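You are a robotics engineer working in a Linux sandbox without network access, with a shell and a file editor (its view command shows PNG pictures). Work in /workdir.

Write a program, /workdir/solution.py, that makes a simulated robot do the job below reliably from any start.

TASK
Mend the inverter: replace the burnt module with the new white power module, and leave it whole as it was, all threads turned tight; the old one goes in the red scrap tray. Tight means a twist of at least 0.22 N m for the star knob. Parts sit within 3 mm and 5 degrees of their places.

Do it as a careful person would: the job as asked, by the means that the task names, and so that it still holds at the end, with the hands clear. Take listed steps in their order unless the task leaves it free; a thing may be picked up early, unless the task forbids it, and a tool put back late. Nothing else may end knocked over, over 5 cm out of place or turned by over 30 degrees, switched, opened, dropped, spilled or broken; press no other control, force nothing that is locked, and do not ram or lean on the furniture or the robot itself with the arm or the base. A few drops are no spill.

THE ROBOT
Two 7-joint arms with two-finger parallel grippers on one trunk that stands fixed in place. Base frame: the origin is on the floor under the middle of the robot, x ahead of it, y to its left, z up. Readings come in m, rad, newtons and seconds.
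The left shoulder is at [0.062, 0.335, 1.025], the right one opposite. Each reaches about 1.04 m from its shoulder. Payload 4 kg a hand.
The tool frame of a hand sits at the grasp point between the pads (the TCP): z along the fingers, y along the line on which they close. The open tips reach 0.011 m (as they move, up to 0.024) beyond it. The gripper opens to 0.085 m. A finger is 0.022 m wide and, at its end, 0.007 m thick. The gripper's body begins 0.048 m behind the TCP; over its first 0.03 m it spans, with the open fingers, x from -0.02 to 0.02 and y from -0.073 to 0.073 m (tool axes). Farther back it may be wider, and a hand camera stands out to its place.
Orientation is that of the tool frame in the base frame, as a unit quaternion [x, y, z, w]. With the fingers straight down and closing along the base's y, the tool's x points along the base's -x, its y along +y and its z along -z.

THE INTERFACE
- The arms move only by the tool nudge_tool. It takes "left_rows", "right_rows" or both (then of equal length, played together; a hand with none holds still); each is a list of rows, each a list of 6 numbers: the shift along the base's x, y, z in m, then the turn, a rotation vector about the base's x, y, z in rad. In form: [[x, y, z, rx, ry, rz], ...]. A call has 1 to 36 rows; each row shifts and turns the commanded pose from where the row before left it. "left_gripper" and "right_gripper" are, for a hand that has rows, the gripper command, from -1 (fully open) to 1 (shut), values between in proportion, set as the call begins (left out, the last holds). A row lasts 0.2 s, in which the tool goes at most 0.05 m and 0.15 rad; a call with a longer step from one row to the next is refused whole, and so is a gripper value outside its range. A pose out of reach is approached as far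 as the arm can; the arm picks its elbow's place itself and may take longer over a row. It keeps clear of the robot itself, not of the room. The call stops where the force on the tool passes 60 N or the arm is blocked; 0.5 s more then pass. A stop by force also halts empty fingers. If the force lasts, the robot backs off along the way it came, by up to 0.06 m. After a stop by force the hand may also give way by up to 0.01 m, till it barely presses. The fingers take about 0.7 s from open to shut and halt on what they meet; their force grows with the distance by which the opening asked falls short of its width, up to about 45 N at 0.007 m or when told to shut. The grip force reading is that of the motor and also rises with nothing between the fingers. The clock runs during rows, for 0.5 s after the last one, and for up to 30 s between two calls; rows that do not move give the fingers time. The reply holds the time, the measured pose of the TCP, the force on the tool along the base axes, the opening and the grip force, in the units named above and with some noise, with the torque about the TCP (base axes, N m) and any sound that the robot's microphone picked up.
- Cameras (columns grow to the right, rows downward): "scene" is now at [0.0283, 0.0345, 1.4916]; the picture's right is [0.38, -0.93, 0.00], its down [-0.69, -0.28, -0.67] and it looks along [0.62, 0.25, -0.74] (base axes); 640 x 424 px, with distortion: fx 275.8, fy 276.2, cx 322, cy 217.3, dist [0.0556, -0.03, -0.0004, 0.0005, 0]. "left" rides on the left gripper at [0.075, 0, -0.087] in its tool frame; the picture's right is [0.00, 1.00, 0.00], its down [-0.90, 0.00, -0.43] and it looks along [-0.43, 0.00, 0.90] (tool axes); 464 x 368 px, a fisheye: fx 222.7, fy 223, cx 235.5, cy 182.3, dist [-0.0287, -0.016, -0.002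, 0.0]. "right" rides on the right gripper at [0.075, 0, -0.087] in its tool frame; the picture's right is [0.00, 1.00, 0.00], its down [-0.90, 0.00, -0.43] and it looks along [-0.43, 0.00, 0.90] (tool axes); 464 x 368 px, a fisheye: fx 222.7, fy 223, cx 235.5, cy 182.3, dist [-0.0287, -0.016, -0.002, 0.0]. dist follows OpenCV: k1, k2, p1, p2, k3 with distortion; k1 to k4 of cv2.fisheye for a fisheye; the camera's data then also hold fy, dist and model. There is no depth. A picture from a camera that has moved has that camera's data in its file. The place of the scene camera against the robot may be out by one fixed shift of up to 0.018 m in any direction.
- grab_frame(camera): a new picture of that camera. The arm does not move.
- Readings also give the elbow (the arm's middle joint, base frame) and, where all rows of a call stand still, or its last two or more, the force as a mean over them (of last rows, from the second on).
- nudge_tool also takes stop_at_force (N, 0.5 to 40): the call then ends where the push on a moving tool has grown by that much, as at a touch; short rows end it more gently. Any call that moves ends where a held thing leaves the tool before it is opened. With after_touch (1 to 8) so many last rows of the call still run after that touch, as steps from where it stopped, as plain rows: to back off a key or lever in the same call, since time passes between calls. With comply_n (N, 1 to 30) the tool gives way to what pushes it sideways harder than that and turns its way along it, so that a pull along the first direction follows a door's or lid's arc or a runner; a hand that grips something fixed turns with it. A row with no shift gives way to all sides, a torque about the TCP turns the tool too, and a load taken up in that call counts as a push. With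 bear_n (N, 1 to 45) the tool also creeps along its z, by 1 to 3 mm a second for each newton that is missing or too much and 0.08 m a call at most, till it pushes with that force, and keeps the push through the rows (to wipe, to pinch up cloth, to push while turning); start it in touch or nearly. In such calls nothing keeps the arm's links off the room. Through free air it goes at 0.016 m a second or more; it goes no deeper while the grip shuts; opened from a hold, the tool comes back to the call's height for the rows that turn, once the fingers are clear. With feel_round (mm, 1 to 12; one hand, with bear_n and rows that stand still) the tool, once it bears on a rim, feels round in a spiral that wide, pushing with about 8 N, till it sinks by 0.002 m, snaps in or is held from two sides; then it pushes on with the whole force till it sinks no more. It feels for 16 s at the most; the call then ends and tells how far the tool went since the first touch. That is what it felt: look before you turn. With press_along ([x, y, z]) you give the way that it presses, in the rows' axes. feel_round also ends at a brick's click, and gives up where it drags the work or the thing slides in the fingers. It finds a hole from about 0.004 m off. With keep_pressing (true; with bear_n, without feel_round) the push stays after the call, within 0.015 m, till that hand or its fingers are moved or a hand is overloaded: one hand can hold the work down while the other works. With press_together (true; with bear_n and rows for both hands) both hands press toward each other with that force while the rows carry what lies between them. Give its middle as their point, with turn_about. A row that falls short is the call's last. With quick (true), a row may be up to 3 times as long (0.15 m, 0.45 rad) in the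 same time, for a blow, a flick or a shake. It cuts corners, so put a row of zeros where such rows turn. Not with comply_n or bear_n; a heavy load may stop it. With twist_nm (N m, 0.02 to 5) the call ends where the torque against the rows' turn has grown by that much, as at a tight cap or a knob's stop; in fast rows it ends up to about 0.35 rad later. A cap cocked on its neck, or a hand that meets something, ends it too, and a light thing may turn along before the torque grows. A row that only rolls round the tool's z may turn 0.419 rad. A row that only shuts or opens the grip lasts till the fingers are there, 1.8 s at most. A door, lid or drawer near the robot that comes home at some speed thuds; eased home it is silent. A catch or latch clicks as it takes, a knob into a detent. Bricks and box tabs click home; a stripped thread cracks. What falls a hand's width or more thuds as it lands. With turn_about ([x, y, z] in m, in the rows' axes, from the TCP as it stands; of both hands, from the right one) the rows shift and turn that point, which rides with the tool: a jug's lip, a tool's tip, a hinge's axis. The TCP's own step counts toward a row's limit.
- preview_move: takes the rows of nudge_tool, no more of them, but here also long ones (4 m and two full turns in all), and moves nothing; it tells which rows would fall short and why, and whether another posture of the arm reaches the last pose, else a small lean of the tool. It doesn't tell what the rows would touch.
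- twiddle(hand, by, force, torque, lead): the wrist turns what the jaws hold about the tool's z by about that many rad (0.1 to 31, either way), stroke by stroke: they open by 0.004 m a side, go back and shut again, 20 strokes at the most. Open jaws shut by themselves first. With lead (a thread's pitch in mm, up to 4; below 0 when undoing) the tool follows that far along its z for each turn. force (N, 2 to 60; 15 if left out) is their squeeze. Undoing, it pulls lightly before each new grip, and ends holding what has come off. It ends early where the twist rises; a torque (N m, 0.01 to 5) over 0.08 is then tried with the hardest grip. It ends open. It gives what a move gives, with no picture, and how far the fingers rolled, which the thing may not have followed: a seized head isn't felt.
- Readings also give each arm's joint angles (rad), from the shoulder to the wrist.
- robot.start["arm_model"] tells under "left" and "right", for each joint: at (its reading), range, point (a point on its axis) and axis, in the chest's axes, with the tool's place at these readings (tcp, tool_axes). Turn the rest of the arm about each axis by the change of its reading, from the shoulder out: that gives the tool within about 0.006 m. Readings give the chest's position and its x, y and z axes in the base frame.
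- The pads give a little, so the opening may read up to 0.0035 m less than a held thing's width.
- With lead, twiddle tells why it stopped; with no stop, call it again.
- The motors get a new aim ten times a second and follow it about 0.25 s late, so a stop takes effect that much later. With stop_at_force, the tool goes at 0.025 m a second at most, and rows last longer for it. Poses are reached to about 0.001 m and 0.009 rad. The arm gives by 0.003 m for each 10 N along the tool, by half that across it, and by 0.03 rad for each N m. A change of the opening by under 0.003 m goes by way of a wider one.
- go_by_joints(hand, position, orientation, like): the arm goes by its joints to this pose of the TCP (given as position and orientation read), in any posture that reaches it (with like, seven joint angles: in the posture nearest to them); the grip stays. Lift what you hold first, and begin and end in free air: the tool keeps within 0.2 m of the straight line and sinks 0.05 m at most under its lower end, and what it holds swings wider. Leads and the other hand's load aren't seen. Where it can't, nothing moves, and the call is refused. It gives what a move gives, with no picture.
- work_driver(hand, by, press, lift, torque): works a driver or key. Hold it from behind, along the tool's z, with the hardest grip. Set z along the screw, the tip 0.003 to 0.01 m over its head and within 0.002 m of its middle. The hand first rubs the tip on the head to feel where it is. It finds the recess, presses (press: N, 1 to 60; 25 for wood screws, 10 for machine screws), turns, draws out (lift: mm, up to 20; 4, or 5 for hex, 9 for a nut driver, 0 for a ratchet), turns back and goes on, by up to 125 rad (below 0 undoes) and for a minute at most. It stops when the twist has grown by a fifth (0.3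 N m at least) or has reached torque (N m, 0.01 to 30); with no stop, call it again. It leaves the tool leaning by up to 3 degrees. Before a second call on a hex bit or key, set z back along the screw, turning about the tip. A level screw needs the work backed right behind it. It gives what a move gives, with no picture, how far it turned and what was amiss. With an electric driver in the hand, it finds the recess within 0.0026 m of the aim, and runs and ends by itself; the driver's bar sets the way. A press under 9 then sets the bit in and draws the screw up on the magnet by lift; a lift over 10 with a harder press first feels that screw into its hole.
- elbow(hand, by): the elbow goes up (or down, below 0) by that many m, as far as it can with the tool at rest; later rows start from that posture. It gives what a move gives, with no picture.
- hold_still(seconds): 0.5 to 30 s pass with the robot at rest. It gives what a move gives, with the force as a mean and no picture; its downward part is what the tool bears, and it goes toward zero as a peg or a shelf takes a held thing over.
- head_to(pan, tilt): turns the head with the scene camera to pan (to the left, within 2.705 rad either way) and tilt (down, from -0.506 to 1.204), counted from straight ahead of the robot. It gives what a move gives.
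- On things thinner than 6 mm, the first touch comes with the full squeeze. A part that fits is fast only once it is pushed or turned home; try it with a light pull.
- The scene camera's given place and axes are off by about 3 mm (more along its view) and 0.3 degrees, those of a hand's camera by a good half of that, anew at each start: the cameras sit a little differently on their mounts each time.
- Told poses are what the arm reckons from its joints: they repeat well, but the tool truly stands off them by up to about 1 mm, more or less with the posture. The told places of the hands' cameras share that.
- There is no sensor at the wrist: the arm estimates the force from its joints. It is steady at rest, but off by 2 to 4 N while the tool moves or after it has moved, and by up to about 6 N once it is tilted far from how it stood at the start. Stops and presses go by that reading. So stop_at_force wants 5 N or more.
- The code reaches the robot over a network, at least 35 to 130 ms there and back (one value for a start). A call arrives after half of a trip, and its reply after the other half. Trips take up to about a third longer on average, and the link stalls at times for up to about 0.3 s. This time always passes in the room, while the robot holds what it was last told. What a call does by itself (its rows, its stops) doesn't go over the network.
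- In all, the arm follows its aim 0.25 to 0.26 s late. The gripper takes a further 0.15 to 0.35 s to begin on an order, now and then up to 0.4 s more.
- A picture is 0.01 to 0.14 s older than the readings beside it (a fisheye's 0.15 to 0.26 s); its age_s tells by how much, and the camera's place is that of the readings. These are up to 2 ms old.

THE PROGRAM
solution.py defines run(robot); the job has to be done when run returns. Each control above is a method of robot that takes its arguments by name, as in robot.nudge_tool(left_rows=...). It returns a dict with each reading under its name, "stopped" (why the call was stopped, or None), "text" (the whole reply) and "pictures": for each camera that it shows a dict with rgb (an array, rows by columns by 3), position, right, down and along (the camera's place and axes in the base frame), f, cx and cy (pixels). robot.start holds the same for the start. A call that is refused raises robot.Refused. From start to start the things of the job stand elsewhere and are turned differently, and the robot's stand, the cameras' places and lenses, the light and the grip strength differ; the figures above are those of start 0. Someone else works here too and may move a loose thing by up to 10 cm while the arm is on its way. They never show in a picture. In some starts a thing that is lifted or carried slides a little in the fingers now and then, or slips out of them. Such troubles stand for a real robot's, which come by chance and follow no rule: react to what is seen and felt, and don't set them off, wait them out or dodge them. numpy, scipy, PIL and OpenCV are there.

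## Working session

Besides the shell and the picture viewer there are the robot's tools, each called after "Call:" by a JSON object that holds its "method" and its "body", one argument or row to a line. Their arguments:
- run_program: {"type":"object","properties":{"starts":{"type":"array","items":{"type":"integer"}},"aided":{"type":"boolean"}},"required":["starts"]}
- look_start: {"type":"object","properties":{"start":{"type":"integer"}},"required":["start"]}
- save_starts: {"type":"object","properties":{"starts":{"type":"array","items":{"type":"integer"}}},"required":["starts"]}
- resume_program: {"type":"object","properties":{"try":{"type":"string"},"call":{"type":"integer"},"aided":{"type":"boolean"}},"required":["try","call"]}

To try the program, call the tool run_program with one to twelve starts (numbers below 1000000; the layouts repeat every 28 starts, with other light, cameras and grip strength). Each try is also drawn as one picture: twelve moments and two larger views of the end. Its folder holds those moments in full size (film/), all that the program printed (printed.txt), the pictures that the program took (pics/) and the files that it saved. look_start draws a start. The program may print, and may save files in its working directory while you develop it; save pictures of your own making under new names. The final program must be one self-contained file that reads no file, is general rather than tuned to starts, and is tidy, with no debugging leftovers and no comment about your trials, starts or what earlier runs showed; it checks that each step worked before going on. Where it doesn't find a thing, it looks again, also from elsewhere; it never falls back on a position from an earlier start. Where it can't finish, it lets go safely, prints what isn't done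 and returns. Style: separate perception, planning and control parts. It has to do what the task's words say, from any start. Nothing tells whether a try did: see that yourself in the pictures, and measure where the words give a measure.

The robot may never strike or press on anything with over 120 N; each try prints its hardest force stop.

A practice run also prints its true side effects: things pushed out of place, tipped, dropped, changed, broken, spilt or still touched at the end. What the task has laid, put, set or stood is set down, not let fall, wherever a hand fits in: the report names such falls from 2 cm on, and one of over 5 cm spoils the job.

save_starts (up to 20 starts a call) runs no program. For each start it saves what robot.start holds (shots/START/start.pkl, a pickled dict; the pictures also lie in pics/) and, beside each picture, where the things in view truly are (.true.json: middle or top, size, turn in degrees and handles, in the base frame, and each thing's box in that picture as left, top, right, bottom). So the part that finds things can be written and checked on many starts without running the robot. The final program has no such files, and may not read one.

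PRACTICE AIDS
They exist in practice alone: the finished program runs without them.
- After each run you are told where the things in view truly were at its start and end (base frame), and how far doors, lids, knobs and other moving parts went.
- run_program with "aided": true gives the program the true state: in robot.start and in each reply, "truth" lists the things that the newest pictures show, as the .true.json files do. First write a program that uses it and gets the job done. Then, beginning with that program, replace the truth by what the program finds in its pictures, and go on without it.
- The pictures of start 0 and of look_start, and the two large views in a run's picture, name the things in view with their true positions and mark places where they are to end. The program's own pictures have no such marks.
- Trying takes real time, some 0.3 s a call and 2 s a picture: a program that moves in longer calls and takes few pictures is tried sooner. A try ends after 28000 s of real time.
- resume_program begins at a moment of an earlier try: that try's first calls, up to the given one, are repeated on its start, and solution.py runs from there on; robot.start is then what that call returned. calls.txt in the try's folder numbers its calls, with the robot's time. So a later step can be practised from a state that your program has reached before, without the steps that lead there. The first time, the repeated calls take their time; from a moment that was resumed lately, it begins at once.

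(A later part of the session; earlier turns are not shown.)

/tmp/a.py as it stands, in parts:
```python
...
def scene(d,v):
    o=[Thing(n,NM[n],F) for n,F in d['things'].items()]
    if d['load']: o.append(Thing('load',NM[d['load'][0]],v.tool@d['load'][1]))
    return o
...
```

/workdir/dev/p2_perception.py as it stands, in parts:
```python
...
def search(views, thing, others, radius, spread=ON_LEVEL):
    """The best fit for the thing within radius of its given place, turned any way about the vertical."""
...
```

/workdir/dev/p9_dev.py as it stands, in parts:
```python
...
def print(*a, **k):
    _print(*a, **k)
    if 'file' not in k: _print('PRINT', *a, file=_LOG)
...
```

```bash
cd /workdir; grep -v PIC runs/033_start75/log.txt | grep "^7 \|^13 \|^14 " | cut -c150-700; echo; grep -v PIC runs/033_start75/log.txt | cut -c1-200 | sed -n 37,70p; echo; grep -lE "leant|hardest press|stops so far|blocked" runs/*/log.txt; echo; for d in runs/028_* runs/033_*; do echo $d $(grep -oE "\['[^]]*\]$" $d/log.txt | tr ',' '\n' | sed -E "s/[][']//g; s/-?[0-9.]+//g; s/^ +//" | sort -u | grep -v "fingers rolled\|strokes\|come off\|twist rose\|^$" | tr '\n' ';' | cut -c1-260); done
```

```text
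.264 stopped in row 6 (right hand): the arm was blocked (upper arm on something outside); the commanded pose is now the measured one ['the right upper arm leant on something, up to 26 N', 'stops so far: 1']
283 stopped in row 2 (right hand): the arm was blocked (upper arm on something outside); the commanded pose is now the measured one ['the right upper arm leant on something, up to 121 N', 'hardest press of base, trunk or arm so far: 120 N', 'stops so far: 2']
j7 -2.283  ['hardest press of base, trunk or arm so far: 120 N', 'stops so far: 2']

20 t30 head_to pan=0.4 tilt=0.85 -> [ 746.7  453.8 1019.9] yaw -89.7 tilt 8.0 w 0.0853 F [-2.6, -0.5, -1.3] Tz 0.08 j7 -1.349  ['hardest press of base, trunk or arm so far: 120 N', 'stops so far: 2']
      search guard [662.  434.5 792.2] yaw 89.7 tilt 0.0 moved [ -20.9  122.1  112.2   -0.     0.  1565.5] roll 0 vis 1.00 conf 0.93 ref 0.00 
      search guard [661.9 434.5 792.3] yaw 89.7 tilt 0.0 moved [  19.4  139.1   62.3   -0.     0.  1565.4] roll 0 vis 1.00 conf 0.93 ref 0.00 
      search guard [661.8 434.4 792.4] yaw 89.7 tilt 0.0 moved [  59.8  156.2   12.4   -0.     0.  1565.2] roll 0 vis 1.00 conf 0.93 ref 0.00 
      search guard [661.6 434.2 792.6] yaw 89.7 tilt 0.0 moved [ 100.1  173.1  -37.4   -0.     0.  1565.1] roll 0 vis 1.00 conf 0.93 ref 0.00 
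      search guard [661.4 434.1 792.8] yaw 89.7 tilt 0.0 moved [ 140.4  190.1  -87.2   -0.     0.  1565. ] roll 0 vis 1.00 conf 0.93 ref 0.00 
22 t35 go_by_joints hand=left position=[0.58 0.38 1.02] like=[ 0.2  0.8  0.4  1.1 -0.3  1.3 -1.4] orientation=[ 0.71  0.71 -0.    0.  ] -> [ 578.6  379.9 1020.1] yaw -90.1 tilt 0.3 w 0.0853 F [-1.5, -
      search guard [664.4 435.7 784.8] yaw 89.8 tilt 0.0 moved [ 2.4  1.2 -7.4 -0.   0.   2.5] roll 0 vis 1.00 conf 0.98 ref 0.02 
24 t39 nudge_tool left_rows=13x sum [85.8 55.8  0. ] 84.4 -> [ 664.8  435.5 1019.2] yaw -5.4 tilt 0.1 w 0.0853 F [-0.7, 0.1, 0.1] Tz 0.07 j7 -2.597  ['hardest press of base, trunk or arm so far: 120 N
25 t42 nudge_tool left_rows=12x sum [ -0.2   0.1 -54.9] -0.2 stop_at_force=15 -> [663.9 435.5 964.5] yaw -5.5 tilt 0.2 w 0.0853 F [-1.5, -0.1, 0.4] Tz 0.0 j7 -2.55  ['hardest press of base, trunk or a
27 t48 nudge_tool left_rows=24x sum [0.3 0.1 0.1] -172.0 -> [664.5 435.7 965.4] yaw -177.8 tilt 0.3 w 0.0853 F [-1.8, 0.4, -1.5] Tz 0.02 j7 0.223  ['hardest press of base, trunk or arm so far: 120 N',
29 t51 nudge_tool left_rows=13x sum [-0.  0.  0.] 87.8 -> [664.1 436.1 964.8] yaw -89.8 tilt 0.3 w 0.0853 F [-2.3, 1.2, -1.8] Tz 0.17 j7 -1.178  ['hardest press of base, trunk or arm so far: 120 N', '
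31 t52 nudge_tool left_rows=3x sum [ 0.2 -0.2  0. ] -0.1 -> [664.2 436.1 964.9] yaw -89.8 tilt 0.3 w 0.0853 F [-2.4, 1.3, -1.7] Tz 0.18 j7 -1.176  ['hardest press of base, trunk or arm so far: 120 N',
32 t56 nudge_tool left_rows=16x sum [  0.1  -0.2 -70.1] -0.1 stop_at_force=15 -> [664.7 435.8 894.9] yaw -89.8 tilt 0.6 w 0.0853 F [-2.3, -0.7, -0.5] Tz 0.0 j7 -1.154  ['hardest press of base, trunk o
      search guard [664.6 435.4 784.5] yaw 89.9 tilt 0.0 moved [ 0.2 -0.4 -0.2 -0.   0.   1. ] roll 0 vis 1.00 conf 0.99 ref 0.00 
      calibrate guard [665.1 435.2 782.9] yaw 89.9 tilt 0.0 moved [ 0.5 -0.2 -1.6 -0.   0.   0.8] roll 0 vis 1.00 conf 0.97 ref 0.00 [-0.      0.0001  0.0022 -0.0021 -0.0016  0.    ]
      search scrap tray [694.3 267.3 739.9] yaw 96.2 tilt 0.0 moved [  29.2 -167.9   -0.     0.    -0.   109.9] roll 0 vis 0.87 conf 0.99 ref 0.01 
      search new module [515.7 280.4 739.9] yaw -104.0 tilt 0.0 moved [-149.3 -154.8    0.     0.     0.  2897.5] roll 0 vis 1.00 conf 1.00 ref 0.00 
== do take_off_guard
== close_on guard
34 t66 nudge_tool left_rows=1x sum [0. 0. 0.] 0.0 left_gripper=-1.0 -> [664.8 435.7 895.2] yaw -89.8 tilt 0.5 w 0.0853 F [-2.6, 0.1, 0.4] Tz 0.08 j7 -1.154  ['hardest press of base, trunk or arm so fa
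35 t67 nudge_tool left_rows=4x sum [  0.4 -55.6   5.1] -0.2 -> [664.8 379.3 899.8] yaw -90.3 tilt 0.3 w 0.0853 F [-0.9, 0.7, -1.3] Tz 0.13 j7 -1.234  ['hardest press of base, trunk or arm so far: 120 
      fit_pose heat sink [665.3 435.3 739.9] yaw 90.1 tilt 0.0 moved [ 0.2  0.1 -0.   0.  -0.   2.1] roll 0 vis 0.74 conf 1.00 ref 0.00 
      fit_pose guard [665.3 435.1 782.9] yaw 90.0 tilt 0.0 moved [ 0.1 -0.2 -0.  -0.  -0.  -0.5] roll 0 vis 0.85 conf 0.99 ref 0.00 
37 t69 nudge_tool left_rows=1x sum [0. 0. 0.] 0.0 left_gripper=-0.65 -> [664.9 379.6 899.8] yaw -90.3 tilt 0.3 w 0.0704 F [-0.8, 1.5, -1.0] Tz 0.14 j7 -1.232  ['hardest press of base, trunk or arm so 
38 t71 nudge_tool left_rows=4x sum [ 0.4 55.4  0. ] 0.2 -> [665.1 435.4 900.3] yaw -90.2 tilt 0.4 w 0.0704 F [-1.7, 0.4, -1.8] Tz 0.1 j7 -1.15  ['hardest press of base, trunk or arm so far: 120 N', 's
39 t73 nudge_tool left_rows=6x sum [  0.1  -0.1 -24.4] 0.1 stop_at_force=15 -> [664.9 435.1 875.8] yaw -90.2 tilt 0.3 w 0.0704 F [-1.5, 1.4, 0.2] Tz 0.08 j7 -1.126  ['hardest press of base, trunk or a
40 t76 nudge_tool left_rows=9x sum [  0.2   0.  -35.1] 0.1 stop_at_force=10 -> [665.3 435.6 840.2] yaw -89.8 tilt 0.2 w 0.0704 F [-2.5, 0.0, -1.4] Tz 0.22 j7 -1.122  ['hardest press of base, trunk or 
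41 t78 nudge_tool left_rows=1x sum [0. 0. 0.] 0.0 left_gripper=1 -> [665.3 435.7 841. ] yaw -89.8 tilt 0.2 w 0.0456 F [-3.4, 0.3, 0.9] Tz 0.22 j7 -1.124  ['hardest press of base, trunk or arm so far: 
      fit_pose guard [665.3 434.6 782.9] yaw 90.0 tilt 0.0 moved [-0.  -0.5 -0.  -0.  -0.  -0.9] roll 0 vis 0.51 conf 1.00 ref 0.00 
43 t80 nudge_tool left_rows=5x sum [ 0.  0. 20.] 0.0 stop_at_force=20 -> [665.2 435.3 860.6] yaw -89.8 tilt 0.2 w 0.0456 F [-0.1, 0.2, -2.8] Tz 0.15 j7 -1.133  ['heard: pop', 'hardest press of base, t
== park
44 t82 nudge_tool left_rows=8x sum [-120.1   11.1   30. ] 0.1 -> [544.7 446.2 889.7] yaw -89.8 tilt 0.3 w 0.0456 F [-1.8, 0.8, -1.8] Tz 0.23 j7 -1.016  ['hardest press of base, trunk or arm so far: 12
45 t86 nudge_tool left_rows=14x sum [  0.3   0.  -62.2] -0.0 stop_at_force=15 -> [545.7 446.3 827.7] yaw -89.8 tilt 0.3 w 0.0456 F [-3.3, -0.2, -1.0] Tz 0.25 j7 -0.97  ['hardest press of base, trunk o

runs/015_start7/log.txt
runs/019_start11/log.txt
runs/019_start19/log.txt
runs/019_start25/log.txt
runs/027_start53/log.txt
runs/033_start75/log.txt

runs/028_start56 heard: pop;heard: snap;stopped: the twist at the wrist rose to the torque asked for;
runs/028_start57 heard: pop;heard: snap;stopped: the twist at the wrist rose to the torque asked for;
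runs/028_start58 heard: pop;heard: snap;stopped: the twist at the wrist rose to the torque asked for;
runs/028_start59 heard: pop;heard: snap;heard: thud;stopped: the twist at the wrist rose to the torque asked for;
runs/028_start60 heard: pop;heard: snap;stopped: the twist at the wrist rose to the torque asked for;
runs/028_start61 heard: pop;heard: snap;stopped: the twist at the wrist rose to the torque asked for;
runs/028_start62 heard: pop;stopped: the twist at the wrist rose to the torque asked for;
runs/028_start63 heard: pop;heard: snap;stopped: the twist at the wrist rose to the torque asked for;
runs/028_start64 heard: pop;heard: snap;stopped: the twist at the wrist rose to the torque asked for;
runs/028_start65 heard: pop;heard: thud;stopped: the grip shut on nothing;
runs/028_start66 heard: pop;heard: snap;stopped: the twist at the wrist rose to the torque asked for;
runs/028_start67 heard: pop;heard: snap;stopped: the twist at the wrist rose to the torque asked for;
runs/033_start68 heard: pop;heard: snap;stopped: the twist at the wrist rose to the torque asked for;
runs/033_start69 heard: pop;heard: snap;stopped: the twist at the wrist rose to the torque asked for;
runs/033_start70 heard: pop;heard: snap;stopped: the twist at the wrist rose to the torque asked for;
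runs/033_start71 heard: pop;heard: snap;stopped: the twist at the wrist rose to the torque asked for;
runs/033_start72 heard: pop;heard: snap;stopped: the twist at the wrist rose to the torque asked for;
runs/033_start73 heard: pop;heard: snap;stopped: the twist at the wrist rose to the torque asked for;
runs/033_start74 heard: pop;heard: snap;stopped: the twist at the wrist rose to the torque asked for;
runs/033_start75 hardest press of base;heard: pop;heard: snap;stopped: the twist at the wrist rose to the torque asked for;stops so far: ;the right upper arm leant on something;trunk or arm so far: N;up to N;
runs/033_start76 heard: pop;heard: snap;stopped: the twist at the wrist rose to the torque asked for;
runs/033_start77 heard: pop;heard: snap;stopped: the twist at the wrist rose to the torque asked for;
runs/033_start78 heard: pop;heard: snap;stopped: the twist at the wrist rose to the torque asked for;
runs/033_start79 heard: pop;heard: snap;stopped: the twist at the wrist rose to the torque asked for;
```

```bash
cd /workdir; ls runs/033_start75/pics | head; cat dev/p2_perception.py
```

```text
000_left.json
000_left.png
000_right.json
000_right.png
000_scene.json
000_scene.png
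003_scene.json
003_scene.png
010_scene.json
010_scene.png


# ======================================================================================
# Perception: colours, cameras, and fitting the shapes to pictures
# ======================================================================================

def ramp(value, start, end):
    """0 at start, 1 at end, and straight between."""
    return np.clip((value - start) / (end - start), 0, 1)


def tones_of(rgb):
    """For each pixel: how much redder and how much bluer it is than green, and how light."""
    smooth = cv2.GaussianBlur(rgb, (0, 0), 0.9) + 4
    return np.dstack([np.log(smooth[..., ::2] / smooth[..., 1:2]), smooth.max(axis=2)])


def colour_maps(tones, bench_tone):
    """How surely each pixel has each colour. The bench serves as the reference; without its tone, the whole picture."""
    reference = tones[tones[..., 2] > 50]
    if bench_tone is not None:
        unlike = np.linalg.norm(reference[:, :2] - bench_tone[:2], axis=1)
        reference = reference[unlike <= unlike.min() + 0.07]
    red, blue, light = np.median(reference, axis=0)
    red, blue, light = tones[..., 0] - red, tones[..., 1] - blue, tones[..., 2] / light
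    lit = ramp(light, 0.15, 0.25)
    return {
        "bench": np.min([ramp(red, 0.1, 0.04), ramp(red, -0.3, -0.2), ramp(blue, 0.15, 0.08),
                         ramp(blue, -0.3, -0.2), ramp(light, 0.25, 0.35)], axis=0),
        "pale": np.min([ramp(red, 0.03, 0.11), ramp(red, 0.5, 0.4), ramp(blue, -0.2, -0.1),
                        ramp(blue, 0.4, 0.3), ramp(light, 0.35, 0.55)], axis=0),
        "dark": np.min([ramp(light, 0.8, 0.5), ramp(red, 1.0, 0.7), ramp(blue - red, 0.6, 0.4),
                        np.maximum(ramp(red + blue, -0.05, 0.1), 1 - lit)], axis=0),
        "orange": np.min([ramp(red, 0.3, 0.45), ramp(red - blue, 0.25, 0.5), ramp(red + blue, 0.9, 0.6), lit], axis=0),
        "red": np.min([ramp(red, 0.5, 1.1), ramp(blue, -0.45, -0.25), lit], axis=0),
        "blue": np.min([ramp(blue - red, 0.2, 0.7), ramp(blue, 0.2, 0.4), lit], axis=0),
        "any": np.ones_like(light),
    }


def sample(image, pixels):
    """The image's values at these pixels, of any array shape."""
    where = np.ascontiguousarray(pixels, np.float32).reshape(len(pixels), -1, 2)
    return cv2.remap(image, where, None, cv2.INTER_LINEAR).reshape(pixels.shape[:-1] + image.shape[2:])


class View:
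    """A picture with its camera. For a hand's camera, also the tool's pose and the opening."""

    def __init__(self, picture, tool=None, opening=None, bench_tone=None):
        self.rgb = np.asarray(picture["rgb"], np.float32)
        self.colours = colour_maps(tones_of(self.rgb), bench_tone)
        self.tool, self.opening = tool, opening
        self.hand = None if tool is None else Thing("hand", hand_shape(opening), tool)
        self.eye = self.told_eye = np.asarray(picture["position"])
        self.axes = self.told_axes = Rotation.from_matrix(
            [picture["right"], picture["down"], picture["along"]]).as_matrix()
        self.focal = np.array([picture["f"], picture.get("fy", picture["f"])])
        self.centre = np.array([picture["cx"], picture["cy"]])
        self.dist = np.r_[picture.get("dist", []), np.zeros(5)][:5]
        self.fisheye = picture.get("model") == "fisheye"

    def remount(self, error):
        """Allow for the camera sitting off its told place by this shift and turn, in tool axes."""
        shift, turn = error.reshape(2, 3) @ self.tool[:3, :3].T
        self.eye, self.axes = self.told_eye + shift, self.told_axes @ pose(turn=-turn)[:3, :3]
        return self

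    def project(self, points):
        x, y, z = np.moveaxis((points - self.eye) @ self.axes.T, -1, 0)
        if self.fisheye:
            radius = np.hypot(x, y) + 1e-12
            angle = np.minimum(np.arctan2(radius, z), 1.5)
            scale = angle * np.polyval([*self.dist[3::-1], 1], angle ** 2) / radius
            return np.stack([x * scale, y * scale], axis=-1) * self.focal + self.centre
        k1, k2, p1, p2, k3 = self.dist
        x, y = x / np.maximum(z, 1e-6), y / np.maximum(z, 1e-6)
        square = np.minimum(x * x + y * y, 2.5)
        scale = np.polyval([k3, k2, k1, 1], square)
        return np.stack([x * scale + 2 * p1 * x * y + p2 * (square + 2 * x * x),
                         y * scale + 2 * p2 * x * y + p1 * (square + 2 * y * y)], axis=-1) * self.focal + self.centre

    @lru_cache(maxsize=32)
    def blurred(self, colours, width):
        """The logarithms of red, green and blue, and these colours' maps, blurred to suit a detail of this width."""
        layers = np.dstack([np.log(self.rgb + 20), *[self.colours[colour] for colour in colours]])
        return cv2.GaussianBlur(layers, (0, 0), 400 * width)

    def shows(self, points, others=(), past_hand=True):
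        """Which points are in the picture and hidden neither by the hand nor by the other things."""
        pixels = self.project(points)
        seen = np.all((pixels > 4) & (pixels < np.array(self.rgb.shape[1::-1]) - 5), axis=1)
        if self.fisheye:
            seen &= np.linalg.norm(pixels - self.centre, axis=1) < 0.99 * self.focal[0]
        if self.hand and past_hand:
            seen &= ~self.hand.hides(self.eye, points, 0.001)
        for other in others:
            seen &= ~other.hides(self.eye, points, 0.0005)
        return seen


@dataclass
class Outline:
    """The points of a thing's outline that a view should show."""
    points: np.ndarray             # in the thing's own frame
    pixels: np.ndarray
    normals: np.ndarray            # outward, in the picture
    colours: np.ndarray
    sure: np.ndarray               # which of them must show if the pose is right
    visible: float                 # their share of the whole outline

    def profiles(self, view, steps):
        """For each point, how far the pixels at these steps outward have the thing's colour."""
        result = np.zeros((len(self.points), len(steps)))
        where = self.pixels[:, None] + steps[:, None] * self.normals[:, None]
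        for colour in set(self.colours):
            result[self.colours == colour] = sample(view.colours[colour], where[self.colours == colour])
        return result


def outline_of(view, thing, others=()):
    eye = apply(inverse(thing.frame), view.eye)
    rims = [(prism.colour, *prism.edges(eye, 1)) for prism in thing.shape.prisms if prism.colour]
    if thing.shape.white:
        rims.append(("any", *thing.shape.prisms[0].edges(eye, 2)))
    colours = np.array([colour for colour, points, *_ in rims for _ in points])
    points, outward, faces = (np.vstack([rim[k] for rim in rims]) for k in (1, 2, 3))
    sure = np.max(faces @ thing.frame[2, :3], axis=1) > (0.6 if thing.shape.white else -2)
    outward *= np.linalg.norm(points - eye, axis=1, keepdims=True) / view.focal[0]
    beyond = eye + 2 * (points + outward - eye)
    keep = np.ones(len(points), bool)
    for prism in thing.shape.prisms:
        keep &= ~prism.hides(eye, points, -0.0003)
        keep &= ~(prism.hides(eye, beyond, 0) & (colours == prism.colour))
    whole = max(keep.sum(), 1)
    for side in (-2, 2):
        keep &= view.shows(apply(thing.frame, points + side * outward), others, thing.name != "pads")
    points, outward = points[keep], outward[keep]
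    pixels = view.project(apply(thing.frame, points))
    normals = unit(view.project(apply(thing.frame, points + outward)) - pixels)
    return Outline(points, pixels, normals, colours[keep], sure[keep], keep.sum() / whole)


def find_edges(view, outline, reach):
    """How many pixels outward of each outline point the picture has the edge (nan: nowhere in reach)."""
    steps = np.arange(-reach - 3, reach + 3.1, 0.5)
    drop = ndimage.correlate1d(outline.profiles(view, steps), np.r_[np.ones(6), 0, -np.ones(6)] / 6)[:, 6:-6]
    steps = steps[6:-6]
    best = np.argmax((drop + 0.01) * (1 - 0.4 * (steps / reach) ** 2), axis=1)
    near = steps[best][:, None] + np.arange(-2.5, 2.6, 0.25)
    rgb = sample(view.rgb, outline.pixels[:, None] + near[..., None] * outline.normals[:, None])
    slope = np.linalg.norm(rgb[:, 4:] - rgb[:, :-4], axis=2)
    weight = np.maximum(slope - 0.6 * slope.max(axis=1, keepdims=True), 0) + 1e-9
    edges = np.sum(weight * near[:, 2:-2], axis=1) / weight.sum(axis=1)
    found = np.where(outline.colours == "any", slope.max(axis=1) > 10, drop[np.arange(len(best)), best] > 0.3)
    return np.where(found, edges, np.nan)


@dataclass
class Fit:
    """A pose found for a thing, and how well the pictures bear it out."""
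    frame: np.ndarray
    visible: float = 0.0           # the share of the outline that nothing hides
    confirmed: float = 0.0         # the share of that which lies on an edge of the right colour
    refuted: float = 0.0           # and which has a wrong colour on its inside

    @property
    def score(self):
        return (self.confirmed - self.refuted) * min(self.visible / 0.8, 1)


ON_LEVEL = np.array([0.05, 0.05, 1e-6, 1e-6, 1e-6, 0.5])       # how far a pose may be off, per axis
UPRIGHT = np.array([0.05, 0.05, 0.05, 1e-6, 1e-6, 0.5])
IN_PLACE = np.array([0.001, 0.001, 1e-6, 1e-6, 1e-6, 0.01])
PLUMB = np.array([1e-6, 1e-6, 0.01, 1e-6, 1e-6, 1e-6])
RESTING = np.array([0.05, 0.05, 0.001, 1e-6, 1e-6, 0.5])
LEANING = np.array([0.01, 0.01, 0.01, 0.2, 0.2, 0.2])


def edge_misfit(view, thing, others, reach):
    """Match the outline to the picture. Gives the errors as a function of the thing's pose."""
    outline = outline_of(view, thing, others)
    edges = find_edges(view, outline, reach) if len(outline.points) else np.zeros(0)
    found = ~np.isnan(edges)
    points, normals = outline.points[found], outline.normals[found]
    targets = outline.pixels[found] + edges[found, None] * normals

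    def errors(frame):
        off = np.sum((view.project(apply(frame, points)) - targets) * normals, axis=1) / (0.25 * reach)
        return np.sign(off) * np.sqrt(np.log1p(off ** 2))      # so that stray edges count little
    return errors


def fit_pose(views, thing, others=(), spread=ON_LEVEL, reaches=(8, 5, 3, 2)):
    """Move the thing until its outline lies on the edges in the views."""
    step, frame = np.zeros(6), thing.frame
    for reach in reaches:
        misfits = [edge_misfit(view, thing.at(frame), others, reach) for view in views]

        def errors(scaled):
            moved = stepped(thing.frame, scaled * spread)
            return np.concatenate([scaled, *[misfit(moved) for misfit in misfits]])

        step = least_squares(errors, step, method="lm", max_nfev=100).x
        frame = stepped(thing.frame, step * spread)
    return rate_pose(views, thing.at(frame), others)


def rate_pose(views, thing, others=()):
    confirmed, refuted, visible = [], [], 0.0
    for view in views:
        outline = outline_of(view, thing, others)
        if outline.sure.any():
            visible = max(visible, outline.visible)
            confirmed += list(np.abs(find_edges(view, outline, 2)[outline.sure]) < 1.5)
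            refuted += list(outline.profiles(view, np.array([-1.0, -2.0, -3.0]))[outline.sure].max(axis=1) < 0.3)
    return Fit(thing.frame, visible, np.mean(confirmed), np.mean(refuted)) if refuted else Fit(thing.frame)


def calibrate(views, thing):
    """The camera's error on its mount and the thing's pose, from views all round it and of the pads."""
    spread = np.r_[0.002, 0.002, 0.004, 0.003, 0.003, 0.003, UPRIGHT]
    values = np.zeros(12)
    for reach in (8, 6, 4, 3, 2, 2):
        misfits = []
        for view in views:
            view.remount((values * spread)[:6])
            misfits.append((edge_misfit(view, thing.at(stepped(thing.frame, (values * spread)[6:])), (), reach),
                            edge_misfit(view, Thing("pads", pad_faces(view.opening), view.tool), (), reach)))

        def errors(scaled):
            mount, step = np.split(scaled * spread, 2)
            result = [scaled]
            for view, (of_thing, of_pads) in zip(views, misfits):
                view.remount(mount)
                result += [0.5 * of_thing(stepped(thing.frame, step)), of_pads(view.tool)]
            return np.concatenate(result)

        values = least_squares(errors, values, method="lm", max_nfev=200).x
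    mount, step = np.split(values * spread, 2)
    return mount, rate_pose([view.remount(mount) for view in views], thing.at(stepped(thing.frame, step)))


def level_grid(centre, radius, cell):
    steps = np.arange(-radius, radius + cell / 2, cell)
    return centre + np.stack(np.meshgrid(steps, steps, [0.0], indexing="ij"), axis=-1)[:, :, 0]


def likely_spots(view, thing, others, radius):
    """Places within radius of the thing where a patch of its colour and size stands out."""
    length, width, height = thing.shape.size
    cell = 0.004
    grid = level_grid(apply(thing.frame, 0.7 * height * Z), radius + length, cell)
    seen = view.shows(grid.reshape(-1, 3), others).reshape(grid.shape[:2])
    colour = sample(view.colours[thing.shape.colour], view.project(grid)) * seen
    clutter = (1 - sample(view.colours["bench"], view.project(grid))) * seen
    scale = 0.3 * np.sqrt(length * width) / cell
    contrast = ndimage.gaussian_filter(colour, scale) - ndimage.gaussian_filter((colour + clutter) / 2, 2.5 * scale)
    peaks = (contrast == ndimage.maximum_filter(contrast, int(3 * scale))) & (contrast > 0.1)
    spots = grid[peaks][np.argsort(-contrast[peaks])]
    spots = spots - (apply(thing.frame, 0.7 * height * Z) - thing.frame[:3, 3])
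    return [spot for spot in spots if np.linalg.norm(spot - thing.frame[:3, 3]) < radius][:5]


def rough_poses(view, thing, spot):
    """The turns about the vertical, and shifts from the spot, at which the outline matches best."""
    length, width, height = thing.shape.size
    colour = cv2.GaussianBlur(view.colours[thing.shape.colour], (0, 0), 1.2)
    shifts = level_grid(np.zeros(3), 0.25 * length, 0.025 * length).reshape(-1, 3)
    middle = spot + 0.7 * height * Z
    offsets = (view.project(middle + shifts) - view.project(middle))[:, None]
    period = thing.shape.period if tilt_of(thing.frame) < 0.1 else 2 * np.pi
    rated = []
    for yaw in np.arange(0, period, np.pi / 24):
        frame = stepped(thing.frame, np.r_[spot - thing.frame[:3, 3], yaw * Z])
        outline = outline_of(view, thing.at(frame))
        if outline.visible > 0.4:
            use = np.flatnonzero(outline.colours == thing.shape.colour)[::2]
            pixels, normals = outline.pixels[use] + offsets, 2 * outline.normals[use]
            drop = np.mean(sample(colour, pixels - normals) - sample(colour, pixels + normals), axis=1)
            rated.append((drop.max() * outline.visible, pose(shifts[np.argmax(drop)]) @ frame))
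    return sorted(rated, key=lambda pair: -pair[0])[:2]


def search(views, thing, others, radius, spread=ON_LEVEL):
    """The best fit for the thing within radius of its given place, turned any way about the vertical."""
    fits = [fit_pose(views, thing, others, spread)]
    for view in views:
        rough = [pair for spot in likely_spots(view, thing, others, radius) for pair in rough_poses(view, thing, spot)]
        for _, frame in sorted(rough, key=lambda pair: -pair[0])[:3]:
            fits.append(fit_pose(views, thing.at(frame), others, spread))
    return max(fits, key=lambda fit: fit.score)


def outline_match(views, shape, turns, positions, width):
    """How well the outline matches the views at each of many poses, judged by the pixels this far in and out."""
    points, normals, offsets, colours = shape.outer_edges
    names, layers = np.unique(colours, return_inverse=True)
    outward = width * normals[:, ::-1]
    total = np.zeros(len(turns))
    for view in views:
        image = view.blurred(tuple(names), width)
        eyes = np.einsum("pi,pij->pj", view.eye - positions, turns)
        which, index, face = np.nonzero(np.tensordot(eyes, normals, (1, 2)) > offsets)
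        values = []
        for side in (points[:, None] - outward, points[:, None] + outward):
            pixels = view.project(np.tensordot(turns, side, (2, 2))[which, :, index, face] + positions[which])
            columns, rows = np.clip(np.rint(pixels), 0, np.array(image.shape[1::-1]) - 1).astype(int).T
            values += [image[rows, columns, :3], image[rows, columns, 3 + layers[index]]]
        shade_in, inside, shade_out, outside = values
        contrast = np.minimum(np.linalg.norm(shade_in - shade_out, axis=1) / 0.4, 1)
        total += np.bincount(which, 0.6 * np.maximum(inside - outside, 0) + (0.1 + 0.3 * inside) * contrast, len(turns))
    return total / len(points) / len(views)


def fallen_poses(views, thing, scene, radius, leaning):
    """Rough poses, best first, of a part that lies on the bench or on other things: on a face, or leaning."""
    shape, random = thing.shape, np.random.default_rng(0)
    ground = scene.ground(thing.name)
    allowed = np.linalg.norm((scene.grid - thing.middle)[..., :2], axis=2) < radius
    allowed = allowed * ramp(scene.strangeness(), 0.065, 0.02)
    width = np.prod(shape.size) ** (1 / 3) / 8
    underside = shape.points[::len(shape.points) // 60 + 1] - shape.middle

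    def rate(turns, middles, width):
        points = (turns @ underside.T).transpose(0, 2, 1)
        middles[:, 2] = np.max(ground[scene.cells_of(points + middles[:, None])] - points[..., 2], axis=1)
        match = outline_match(views, shape, turns, middles - turns @ shape.middle, width)
        return match * allowed[scene.cells_of(middles)]

    spots = np.dstack([scene.grid[..., :2], ground + min(shape.size) / 2])
    colours = tuple({prism.colour for prism in shape.prisms} - {None})
    looks = np.mean([sample(view.blurred(colours, 2 * width), view.project(spots))[..., 3:].max(axis=2)
                     for view in views], axis=0)
    chance = (looks ** 2 + 1e-6) * allowed ** 6
    count, kept, brood = 15000, 15, 30
    middles = random.choice(spots.reshape(-1, 3), count, p=chance.ravel() / chance.sum())
    rolls = np.resize(shape.rests, count)
    angles = [rolls, leaning * random.uniform(-np.pi / 2, np.pi / 2, count), random.uniform(0, 2 * np.pi, count)]
    turns = Rotation.from_euler("xyz", np.transpose(angles)).as_matrix()
    order = np.argsort(-rate(turns, middles, width))
    squares = np.column_stack([rolls, middles[:, :2] // (radius / 5)])[order]
    order = order[np.sort(np.unique(squares, axis=0, return_index=True)[1])]
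    best = np.concatenate([order[rolls[order] == roll][:kept] for roll in shape.rests])
    reach = np.r_[np.full(3, 0.1 * shape.size[0]), 0.25 * leaning, 0.25 * leaning, 0.25]
    for scale in np.geomspace(1, 0.15, 14):
        steps = random.normal(0, scale, (len(best) * brood, 6)) * reach * (random.random((len(best) * brood, 6)) < 0.7)
        steps[::brood] = 0
        turns = Rotation.from_rotvec(steps[:, 3:]).as_matrix() @ np.repeat(turns[best], brood, axis=0)
        middles = steps[:, :3] + np.repeat(middles[best], brood, axis=0)
        scores = rate(turns, middles, width if scale > 0.4 else 0.002)
        best = np.argmax(scores.reshape(-1, brood), axis=1) + brood * np.arange(len(best))
    return [thing.at(pose(middles[index], Rotation.from_matrix(turns[index]).as_rotvec()) @ pose(-shape.middle))
            for index in best[np.argsort(-scores[best])]]


def distinct(parts, apart, angle=np.pi):
    """Those of the poses that lie this far from all before them, or lean at this angle to them."""
    kept = []
    for part in parts:
        if all(np.linalg.norm(part.middle - other.middle) > apart or tilt_of(inverse(other.frame) @ part.frame) > angle
               for other in kept):
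            kept.append(part)
    return kept


def terminal_marks(views, module):
    """Above 0 if the views show the white module's terminals on its top rather than on its foot."""
    evidence = 0.0
    for sign, height in ((1, module.shape.size[2]), (-1, 0)):
        patches = [apply(module.frame, level_grid(np.array([x, 0, height]), 0.005, 0.001).reshape(-1, 3))
                   for x in (-0.017, 0, 0.017)]
        for view in views:
            facing = sign * unit(view.eye - module.middle) @ module.frame[:3, 2]
            if facing > 0.25:
                ends = [np.log(sample(view.rgb, view.project(patch)).sum(axis=1)).std() for patch in patches]
                evidence += sign * facing * np.clip(min(ends[::2]) - ends[1] - 0.025, -0.025, 0.025)
    return evidence


def fit_fallen(views, thing, scene):
    """The best fit for a part that lies any way round, near its given place."""
    shape, others, fits = thing.shape, scene.others(thing.name), [(0, Fit(thing.frame))]
    views = [view for view in views if view.shows(thing.middle[None], others)[0]] or views
    for leaning, spread in ((False, RESTING), (True, LEANING)):
        for part in distinct(fallen_poses(views, thing, scene, 0.02 + 0.3 * shape.size[0], leaning), 0.01, 0.45)[:6]:
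            fit = fit_pose(views, part, others, spread, (5, 3, 2))
            gap = min(other.gap(part.at(fit.frame).points).min() for other in others)
            if -0.005 < gap < (0.004 if leaning else np.inf):
                fits.append((fit.score - 0.15 * leaning, fit))
    fit = max(fits, key=lambda pair: pair[0])[1]
    if shape.white and terminal_marks(views, thing.at(fit.frame)) < 0:
        fit.frame = fit.frame @ pose(2 * shape.middle, np.pi * X)
    if tilt_of(fit.frame) < 0.1 and abs(fit.frame[2, 3] - scene.level) < 0.004:
        fit.frame = pose([*fit.frame[:2, 3], scene.level], yaw_of(fit.frame) * Z)
    return fit


def slide_of(view, thing):
    """The fit of a held thing that may have slid straight down between the fingers."""
    drops = np.arange(0, 0.4 * thing.shape.size[2], 0.004)
    fits = [fit_pose([view], thing.at(raised(thing.frame, -drop)), (), PLUMB, (4, 3, 2)) for drop in drops]
    return max(fits, key=lambda fit: fit.confirmed - fit.refuted - 10 * distance(fit.frame, thing.frame))


def bench_tone_around(view, thing):
    """The tone that the bench has in the view, round the thing that stands on it."""
    points = level_grid(thing.frame[:3, 3], 0.18, 0.01).reshape(-1, 3)
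    return np.median(sample(tones_of(view.rgb), view.project(points[view.shows(points, [thing])])), axis=0)


def darkness(view, thing):
    """How dark the top of the thing is, from 0 to 1."""
    top = level_grid(thing.shape.size[2] * Z, 0.4 * thing.shape.size[1], 0.002)
    return sample(view.colours["dark"], view.project(apply(thing.frame, top))).mean()


class Scene:
    """What is known of the workplace: the things, which of them sit on the heat sink, and the bare bench."""

    CELL = 0.005

    def __init__(self, sink_frame):
        self.level = sink_frame[2, 3]
        self.things = {SINK_NAME: Thing(SINK_NAME, SINK, sink_frame)}
        self.mounted = set()
        self.grid = level_grid(sink_frame[:3, 3], 0.55, self.CELL)
        self.bare = np.zeros(self.grid.shape[:2], bool)

    @property
    def sink(self):
        return self.things[SINK_NAME]

    def others(self, *names):
        return [thing for name, thing in self.things.items() if name not in names]

    def put(self, thing, mounted=False):
        if thing.name == SINK_NAME:
            move = thing.frame @ inverse(self.sink.frame)
            for name in self.mounted:
                self.things[name] = self.things[name].at(move @ self.things[name].frame)
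        self.things[thing.name] = thing
        self.mounted = self.mounted | {thing.name} if mounted else self.mounted - {thing.name}

    def remove(self, name):
        self.things.pop(name, None)
        self.mounted.discard(name)

    def map_bench(self, view, load=()):
        """Note where the view shows bare bench, and where something else."""
        points = self.grid.reshape(-1, 3)
        seen = view.shows(points, [*self.others(), *load]) & (unit(view.eye - points)[:, 2] > 0.4)
        seen = seen.reshape(self.bare.shape)
        self.bare[seen] = sample(view.colours["bench"], view.project(self.grid))[seen] > 0.5

    def covered(self, things):
        """The cells that these things stand on."""
        return np.any([thing.floor_gap(self.grid) < self.CELL for thing in things], axis=0)

    def strangeness(self):
        """For each cell, how far it is from the bare bench and from the known things."""
        return ndimage.distance_transform_edt(~(self.bare | self.covered(self.others()))) * self.CELL

    def ground(self, name):
        """For each cell, the height of the surface that this part would lie on."""
        ground = np.full(self.bare.shape, self.level)
        for thing in self.others(name):
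            for prism in thing.shape.prisms:
                under = thing.floor_gap(self.grid, [prism]) < -0.002
                ground[under] = np.maximum(ground[under], apply(thing.frame, prism.corners)[:, 2].max())
        return ground

    def cells_of(self, points):
        cells = np.rint((points[..., :2] - self.grid[0, 0, :2]) / self.CELL).astype(int)
        return tuple(np.moveaxis(np.clip(cells, 0, len(self.bare) - 1), -1, 0))
```

```bash
cd /workdir; ls runs/033_start75/pics | grep scene.png; python3 - <<'E'
from PIL import Image
import glob
f=sorted(glob.glob('runs/033_start75/pics/*scene.png'))[1:5]
ims=[Image.open(x).convert('RGB') for x in f]
W=Image.new('RGB',(1280,848))
for i,m in enumerate(ims): W.paste(m,(640*(i%2),424*(i//2)))
W.save('/tmp/s75.png'); print(f)
E
grep -v PIC runs/028_start62/log.txt | awk '/== do fit_guard/{f=1} f' | grep -A7 "allow_for_slide" | cut -c1-420; for r in 015_start7 019_start11 019_start19 019_start25 027_start53; do echo $r; grep -m2 -oE ".{0,60}(leant|hardest press|blocked).{0,80}" runs/$r/log.txt; done
```

```text
000_scene.png
003_scene.png
010_scene.png
017_scene.png
024_scene.png
['runs/033_start75/pics/003_scene.png', 'runs/033_start75/pics/010_scene.png', 'runs/033_start75/pics/017_scene.png', 'runs/033_start75/pics/024_scene.png']
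      allow_for_slide = 0.013323256370602055 [ 0.2  0.  71.1] yaw -0.0 tilt 0.1
237 t811 nudge_tool left_rows=3x sum [0. 0. 0.] 0.0 bear_n=8 feel_round=4 -> [665.  333.3 855.3] yaw -90.5 tilt 0.9 w 0.0461 F [0.0, 1.0, 1.2] Tz -0.23 j7 -1.365 stopped in row 3: it sank and bears again, or is held from two sides; the commanded pose is now the measured one ['the left tool went since the first touch: [-0.0018, 0.0001, -0.0105]', 'heard: snap']
238 t812 nudge_tool left_rows=4x sum [  0.   0. -12.] 0.0 stop_at_force=20 -> [665.1 333.3 855.2] yaw -90.5 tilt 0.9 w 0.0461 F [-5.8, 0.4, 18.9] Tz -0.17 j7 -1.365  
239 t814 nudge_tool left_rows=1x sum [0. 0. 0.] 0.0 left_gripper=-0.65 -> [665.  333.4 855.2] yaw -90.5 tilt 0.9 w 0.0704 F [0.7, 0.3, 1.3] Tz -0.06 j7 -1.365  
240 t816 nudge_tool left_rows=8x sum [ 0.6 -0.2 35.5] 0.0 -> [665.9 334.  878.6] yaw -90.5 tilt 0.8 w 0.0704 F [-0.2, -1.2, -1.8] Tz -0.11 j7 -1.372  
== check_by_eye guard
241 t817 nudge_tool left_rows=1x sum [0. 0. 0.] 0.0 left_gripper=-1.0 -> [665.9 334.  878.6] yaw -90.5 tilt 0.8 w 0.0853 F [0.5, -0.8, -1.3] Tz -0.07 j7 -1.372  
242 t819 nudge_tool left_rows=5x sum [  0.6 -54.   20.7] -0.1 -> [666.7 279.5 899. ] yaw -91.0 tilt 0.1 w 0.0853 F [0.8, 1.0, 0.8] Tz 0.02 j7 -1.457  
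015_start7
z -0.05 j7 -1.059 stopped in row 4 (left hand): the arm was blocked; the commanded pose is now the measured one ['stops so far: 2, the hardest at 6
3 N', 'stopped in row 4 (left hand): the arm was blocked; the commanded pose is now the measured one']
 arm was stopped: stopped in row 4 (left hand): the arm was blocked; the commanded pose is now the measured one
019_start11
019_start19
019_start25
027_start53
, 3.7, 2.1] Tz 0.06 j7 -1.368 stopped in row 4: the arm was blocked (hand on something outside); the commanded pose is now the measured one ['stops
```

View /tmp/s75.png

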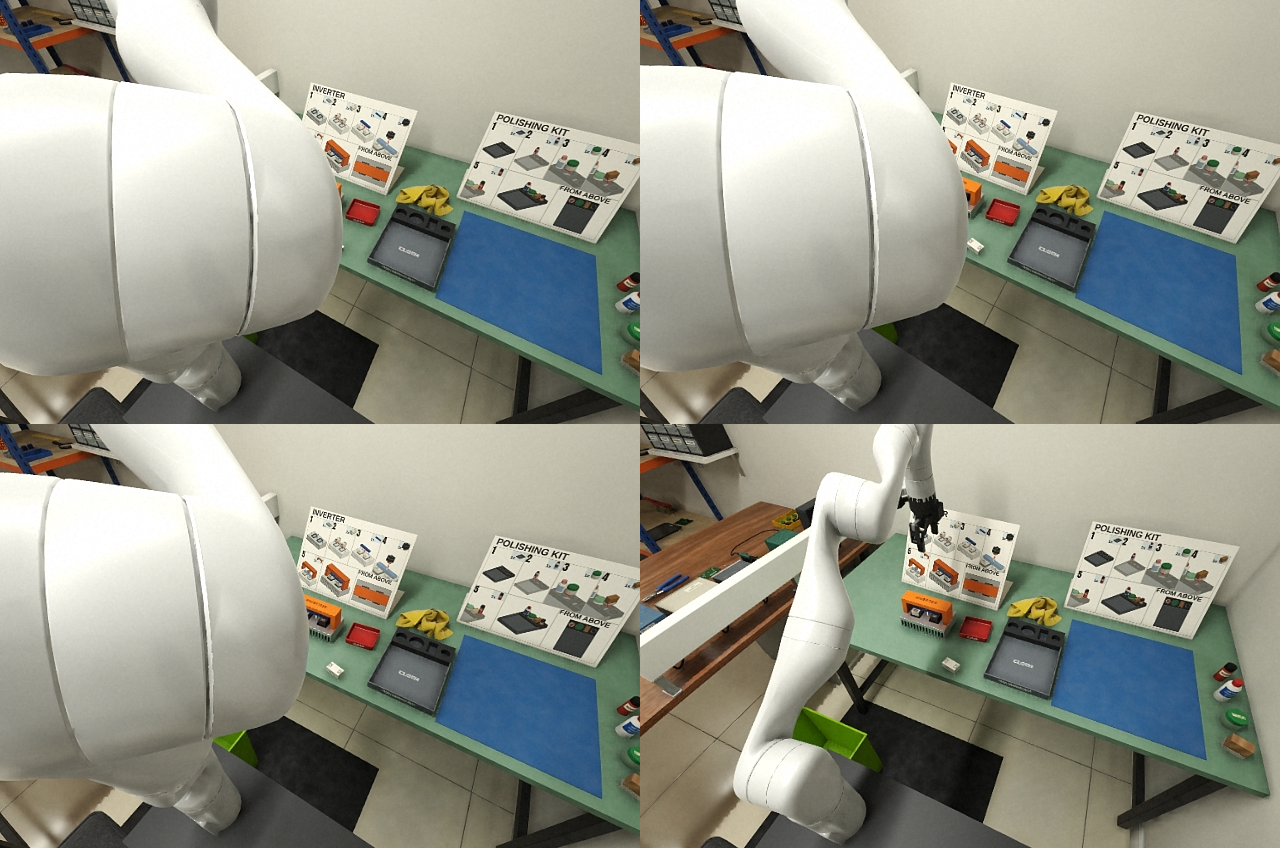

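```bash
cd /workdir; sed -n 1,110p dev/p3_planning.py; cat > /tmp/g.py <<'E'
import glob,re
import numpy as np
for d in sorted(glob.glob('runs/0[123]*_start*')):
    try: L=[l for l in open(d+'/log.txt') if 'PIC' not in l][:16]
    except: continue
    S=[l for l in L if 'search guard' in l][:5]
    if len(S)<5 or not any('right_rows' in l for l in L): continue
    R=[]
    for l in S:
        m=re.search(r'guard \[([-\d. ]+)\].*vis ([\d.]+) conf ([\d.]+) ref ([\d.]+)',l)
        R.append(((float(m[3])-float(m[4]))*min(float(m[2])/.8,1), np.array(m[1].split(),float)))
    s,p=max(R,key=lambda r:r[0]); print(d[5:].replace('_start','/'), f'{s:.2f}', p.round().astype(int), end=' | ')
E
python3 /tmp/g.py; ls shots | wc -l
```

```text
# ======================================================================================
# Planning: grips, places and paths
# ======================================================================================

MOST_LEAN = 1.1                    # of the fingers, away from straight down
CAMERA = block((0.03, 0.105), (-0.025, 0.025), (-0.13, -0.072))
WRIST = rod(0.046, -0.3, -0.15, sides=6)


@lru_cache(maxsize=32)
def hand_and_wrist(opening):
    return Shape([*hand_shape(opening).prisms, CAMERA, WRIST])


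@dataclass(eq=False)
class Grip:
    tips: np.ndarray               # the pose of the fingertips in the part's frame
    width: float
    opening: float                 # of the fingers before and after

    def tool(self, frame, lean=0.0, depth=0.0):
        """The tool's pose at a part with this frame, leaning about the closing line and reaching deeper."""
        return frame @ self.tips @ pose(turn=lean * Y) @ pose((depth - tip_reach(self.width)) * Z)


ACROSS, END_TO_END, TOP_TO_FOOT = fingers_down((0, 0, 0), 0), fingers_down((0, 0, 0), np.pi / 2), pose(turn=SIDE * X)

GRIPS = {                          # by which a part is taken off and fitted
    GUARD: Grip(raised(ACROSS, 0.036), 0.046, 0.07),
    KNOB: Grip(raised(ACROSS, 0.006), 0.032, 0.054),
    BAR: Grip(raised(ACROSS, 0.003), 0.02, 0.04),
    **dict.fromkeys((WHITE_MODULE, BURNT_MODULE), Grip(raised(END_TO_END, 0.01), 0.05, 0.066)),
}
HOLDS = {                          # by which it can be picked up from any side
    GUARD: [Grip(raised(ACROSS, 0.0575), 0.046, 0.07), Grip(raised(TOP_TO_FOOT, 0.0575), 0.015, 0.04),
            *[Grip(pose((0.076, y, 0.02)) @ END_TO_END, 0.016, 0.034) for y in (-0.008, 0.008)]],
    KNOB: [Grip(raised(ACROSS, 0.016), 0.032, 0.05), Grip(raised(END_TO_END, 0.016), 0.034, 0.05)],
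    BAR: [Grip(raised(ACROSS, 0.005), 0.02, 0.034), Grip(pose((0.035, 0, 0.005)) @ ACROSS, 0.02, 0.034),
          Grip(raised(TOP_TO_FOOT, 0.005), 0.01, 0.02)],
    **dict.fromkeys((WHITE_MODULE, BURNT_MODULE), [Grip(raised(line, 0.011), width, width + 0.015) for line, width in
                                                   ((END_TO_END, 0.05), (ACROSS, 0.028), (TOP_TO_FOOT, 0.022))]),
}


def standoff(tool):
    """Where the hand begins its way in to this pose, and ends its way out."""
    return tool @ pose(-(0.035 + 0.03 * lean_of(tool)) * Z)


def way_in(tool):
    return [stepped(tool, share * step_between(tool, standoff(tool))) for share in np.linspace(0, 1, 4)]


@dataclass
class Posture:
    """What the planner needs to know of the arm."""
    tool: np.ndarray
    wrist: float                   # the angle of the last joint
    shoulder: np.ndarray

    UPPER_ARM, FOREARM, HAND = 0.42, 0.315, 0.31
    SPAN = 0.727                   # the most from the shoulder to the wrist

    def bearing(self, point):
        return np.arctan2(*(point - self.shoulder)[1::-1])

    def shape_at(self, tool):
        """With the elbow up: how far the wrist is from the shoulder, how far it is bent, and how it is rolled."""
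        line = apply(tool, -self.HAND * Z) - self.shoulder
        span, line = np.linalg.norm(line), unit(line)
        along = np.clip((span ** 2 + self.FOREARM ** 2 - self.UPPER_ARM ** 2) / (2 * span * self.FOREARM), -1, 1)
        x, y, z = (along * line - np.sqrt(1 - along ** 2) * unit(Z - line[2] * line)) @ tool[:3, :3]
        return span, np.arctan2(np.hypot(x, y), z), -np.arctan2(y, x)

    def twist_to(self, goal):
        """The twist about the tool's z that leads to the goal within the last joint's range, and its angle there."""
        turn = self.tool[:3, :3].T @ goal[:3, :3]
        twist = np.arctan2(turn[1, 0] - turn[0, 1], turn[0, 0] + turn[1, 1])
        wrist = self.wrist + twist + wrapped(self.shape_at(goal)[2] - self.shape_at(self.tool)[2] - twist)
        return twist + wrapped(wrist) - wrist, wrapped(wrist)

    def serves(self, goal):
        """Whether the arm reaches the goal, and the way in to it."""
        shapes = [self.shape_at(tool) for tool in (goal, raised(standoff(goal), 0.02))]
        return (all(span < self.SPAN and 0.35 < bend < 1.95 for span, bend, _ in shapes)
                and abs(self.twist_to(goal)[1]) < 2.8)

    def awkwardness(self, goal):
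        twist, wrist = self.twist_to(goal)
        return 0.02 * abs(twist) + 0.05 * abs(wrist + 1) + 20 * max(abs(wrist) - 2.65, 0)

    def within_reach(self, goal):
        """The goal, with the fingers leaning outward as far as is needed for the arm to get there."""
        axis = unit(np.cross(goal[:3, 3] - self.shoulder, Z))
        leaning = [stepped(goal, np.r_[0, 0, 0, lean * axis]) for lean in np.arange(0, 0.7, 0.02)]
        return next((tool for tool in leaning if self.shape_at(tool)[0] < self.SPAN), leaning[-1])


class Room:
    """What the hand may meet while it handles a part: the bench, the other things, and whatever else stands about."""

    def __init__(self, scene, name=None):
        self.scene, self.things = scene, scene.others(name)
        strangeness = np.pad(scene.strangeness()[1:-1, 1:-1], 1, constant_values=1.0)      # beyond the map: unknown
        self.heights = scene.level + np.where(strangeness > 0.011, np.minimum(0.01 + 2 * strangeness, 0.25), 0)
        bare = ndimage.binary_closing(scene.bare) & ~scene.covered(self.things)
        self.space = ndimage.distance_transform_edt(bare) * scene.CELL

015/0 0.90 [662 339 791] | 015/11 0.92 [661 337 796] | 015/2 0.93 [665 286 788] | 015/26 0.90 [676 281 789] | 015/3 0.88 [662 285 797] | 015/7 0.94 [674 335 786] | 017/10 0.96 [660 338 794] | 017/11 0.94 [661 337 797] | 017/12 0.90 [672 336 791] | 017/13 0.92 [665 294 796] | 017/14 0.90 [670 284 788] | 017/15 0.94 [669 339 798] | 017/16 0.90 [675 339 787] | 017/17 0.92 [676 336 786] | 017/26 0.90 [676 281 789] | 017/4 0.86 [670 335 790] | 017/6 0.91 [670 327 788] | 017/8 0.80 [670 287 789] | 018/10 0.96 [660 338 795] | 018/13 0.92 [665 294 796] | 018/14 0.89 [670 284 788] | 018/4 0.86 [670 335 791] | 019/10 0.96 [660 338 795] | 019/11 0.94 [661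 337 797] | 019/18 0.95 [666 341 797] | 019/19 0.93 [671 432 791] | 019/20 0.96 [662 442 794] | 019/21 0.90 [665 296 792] | 019/22 0.88 [673 290 792] | 019/24 0.97 [669 434 798] | 019/25 0.94 [666 341 785] | 019/26 0.91 [675 281 789] | 019/27 0.86 [664 281 792] | 019/6 0.92 [670 327 788] | 020/28 0.89 [660 328 794] | 020/29 0.90 [673 336 793] | 020/30 0.82 [660 277 799] | 020/31 0.86 [662 287 786] | 020/32 0.92 [666 343 786] | 020/33 0.97 [669 441 792] | 020/34 0.96 [672 336 789] | 020/35 0.91 [665 346 784] | 020/36 0.83 [661 286 792] | 020/37 0.98 [660 440 794] | 020/38 0.92 [664 343 789] | 020/39 0.91 [673 331 789] | 024/40 0.92 [676 333 784] | 024/41 0.92 [666 293 801] | 024/42 0.91 [675 289 790] | 024/43 0.93 [668 346 785] | 024/44 0.94 [673 343 790] | 024/45 0.95 [669 336 786] | 024/46 0.93 [667 337 786] | 024/47 0.95 [678 440 781] | 027/48 0.93 [664 433 791] | 027/49 0.91 [672 285 785] | 027/50 0.93 [669 282 783] | 027/51 0.95 [668 335 794] | 027/52 0.95 [666 440 789] | 027/53 0.95 [665 340 792] | 027/54 0.92 [665 279 786] | 027/55 0.93 [671 292 791] | 028/56 0.90 [664 335 787] | 028/57 0.95 [679 343 788] | 028/58 0.92 [662 280 793] | 028/59 0.94 [661 288 785] | 028/60 0.95 [666 339 796] | 028/61 0.99 [661 437 795] | 028/62 0.95 [678 340 796] | 028/63 0.91 [667 334 789] | 028/64 0.93 [664 287 800] | 028/65 0.97 [667 436 790] | 028/66 0.95 [668 343 784] | 028/67 0.95 [673 338 788] | 033/68 0.90 [672 341 789] | 033/69 0.88 [662 283 803] | 033/70 0.89 [673 283 792] | 033/71 0.94 [666 335 790] | 033/72 0.92 [665 337 790] | 033/73 0.93 [666 336 794] | 033/74 0.95 [674 339 790] | 033/75 0.87 [1198  629  535] | 033/76 0.93 [673 440 793] | 033/77 0.94 [676 286 793] | 033/78 0.96 [670 289 790] | 033/79 0.93 [666 345 792] | 40
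```

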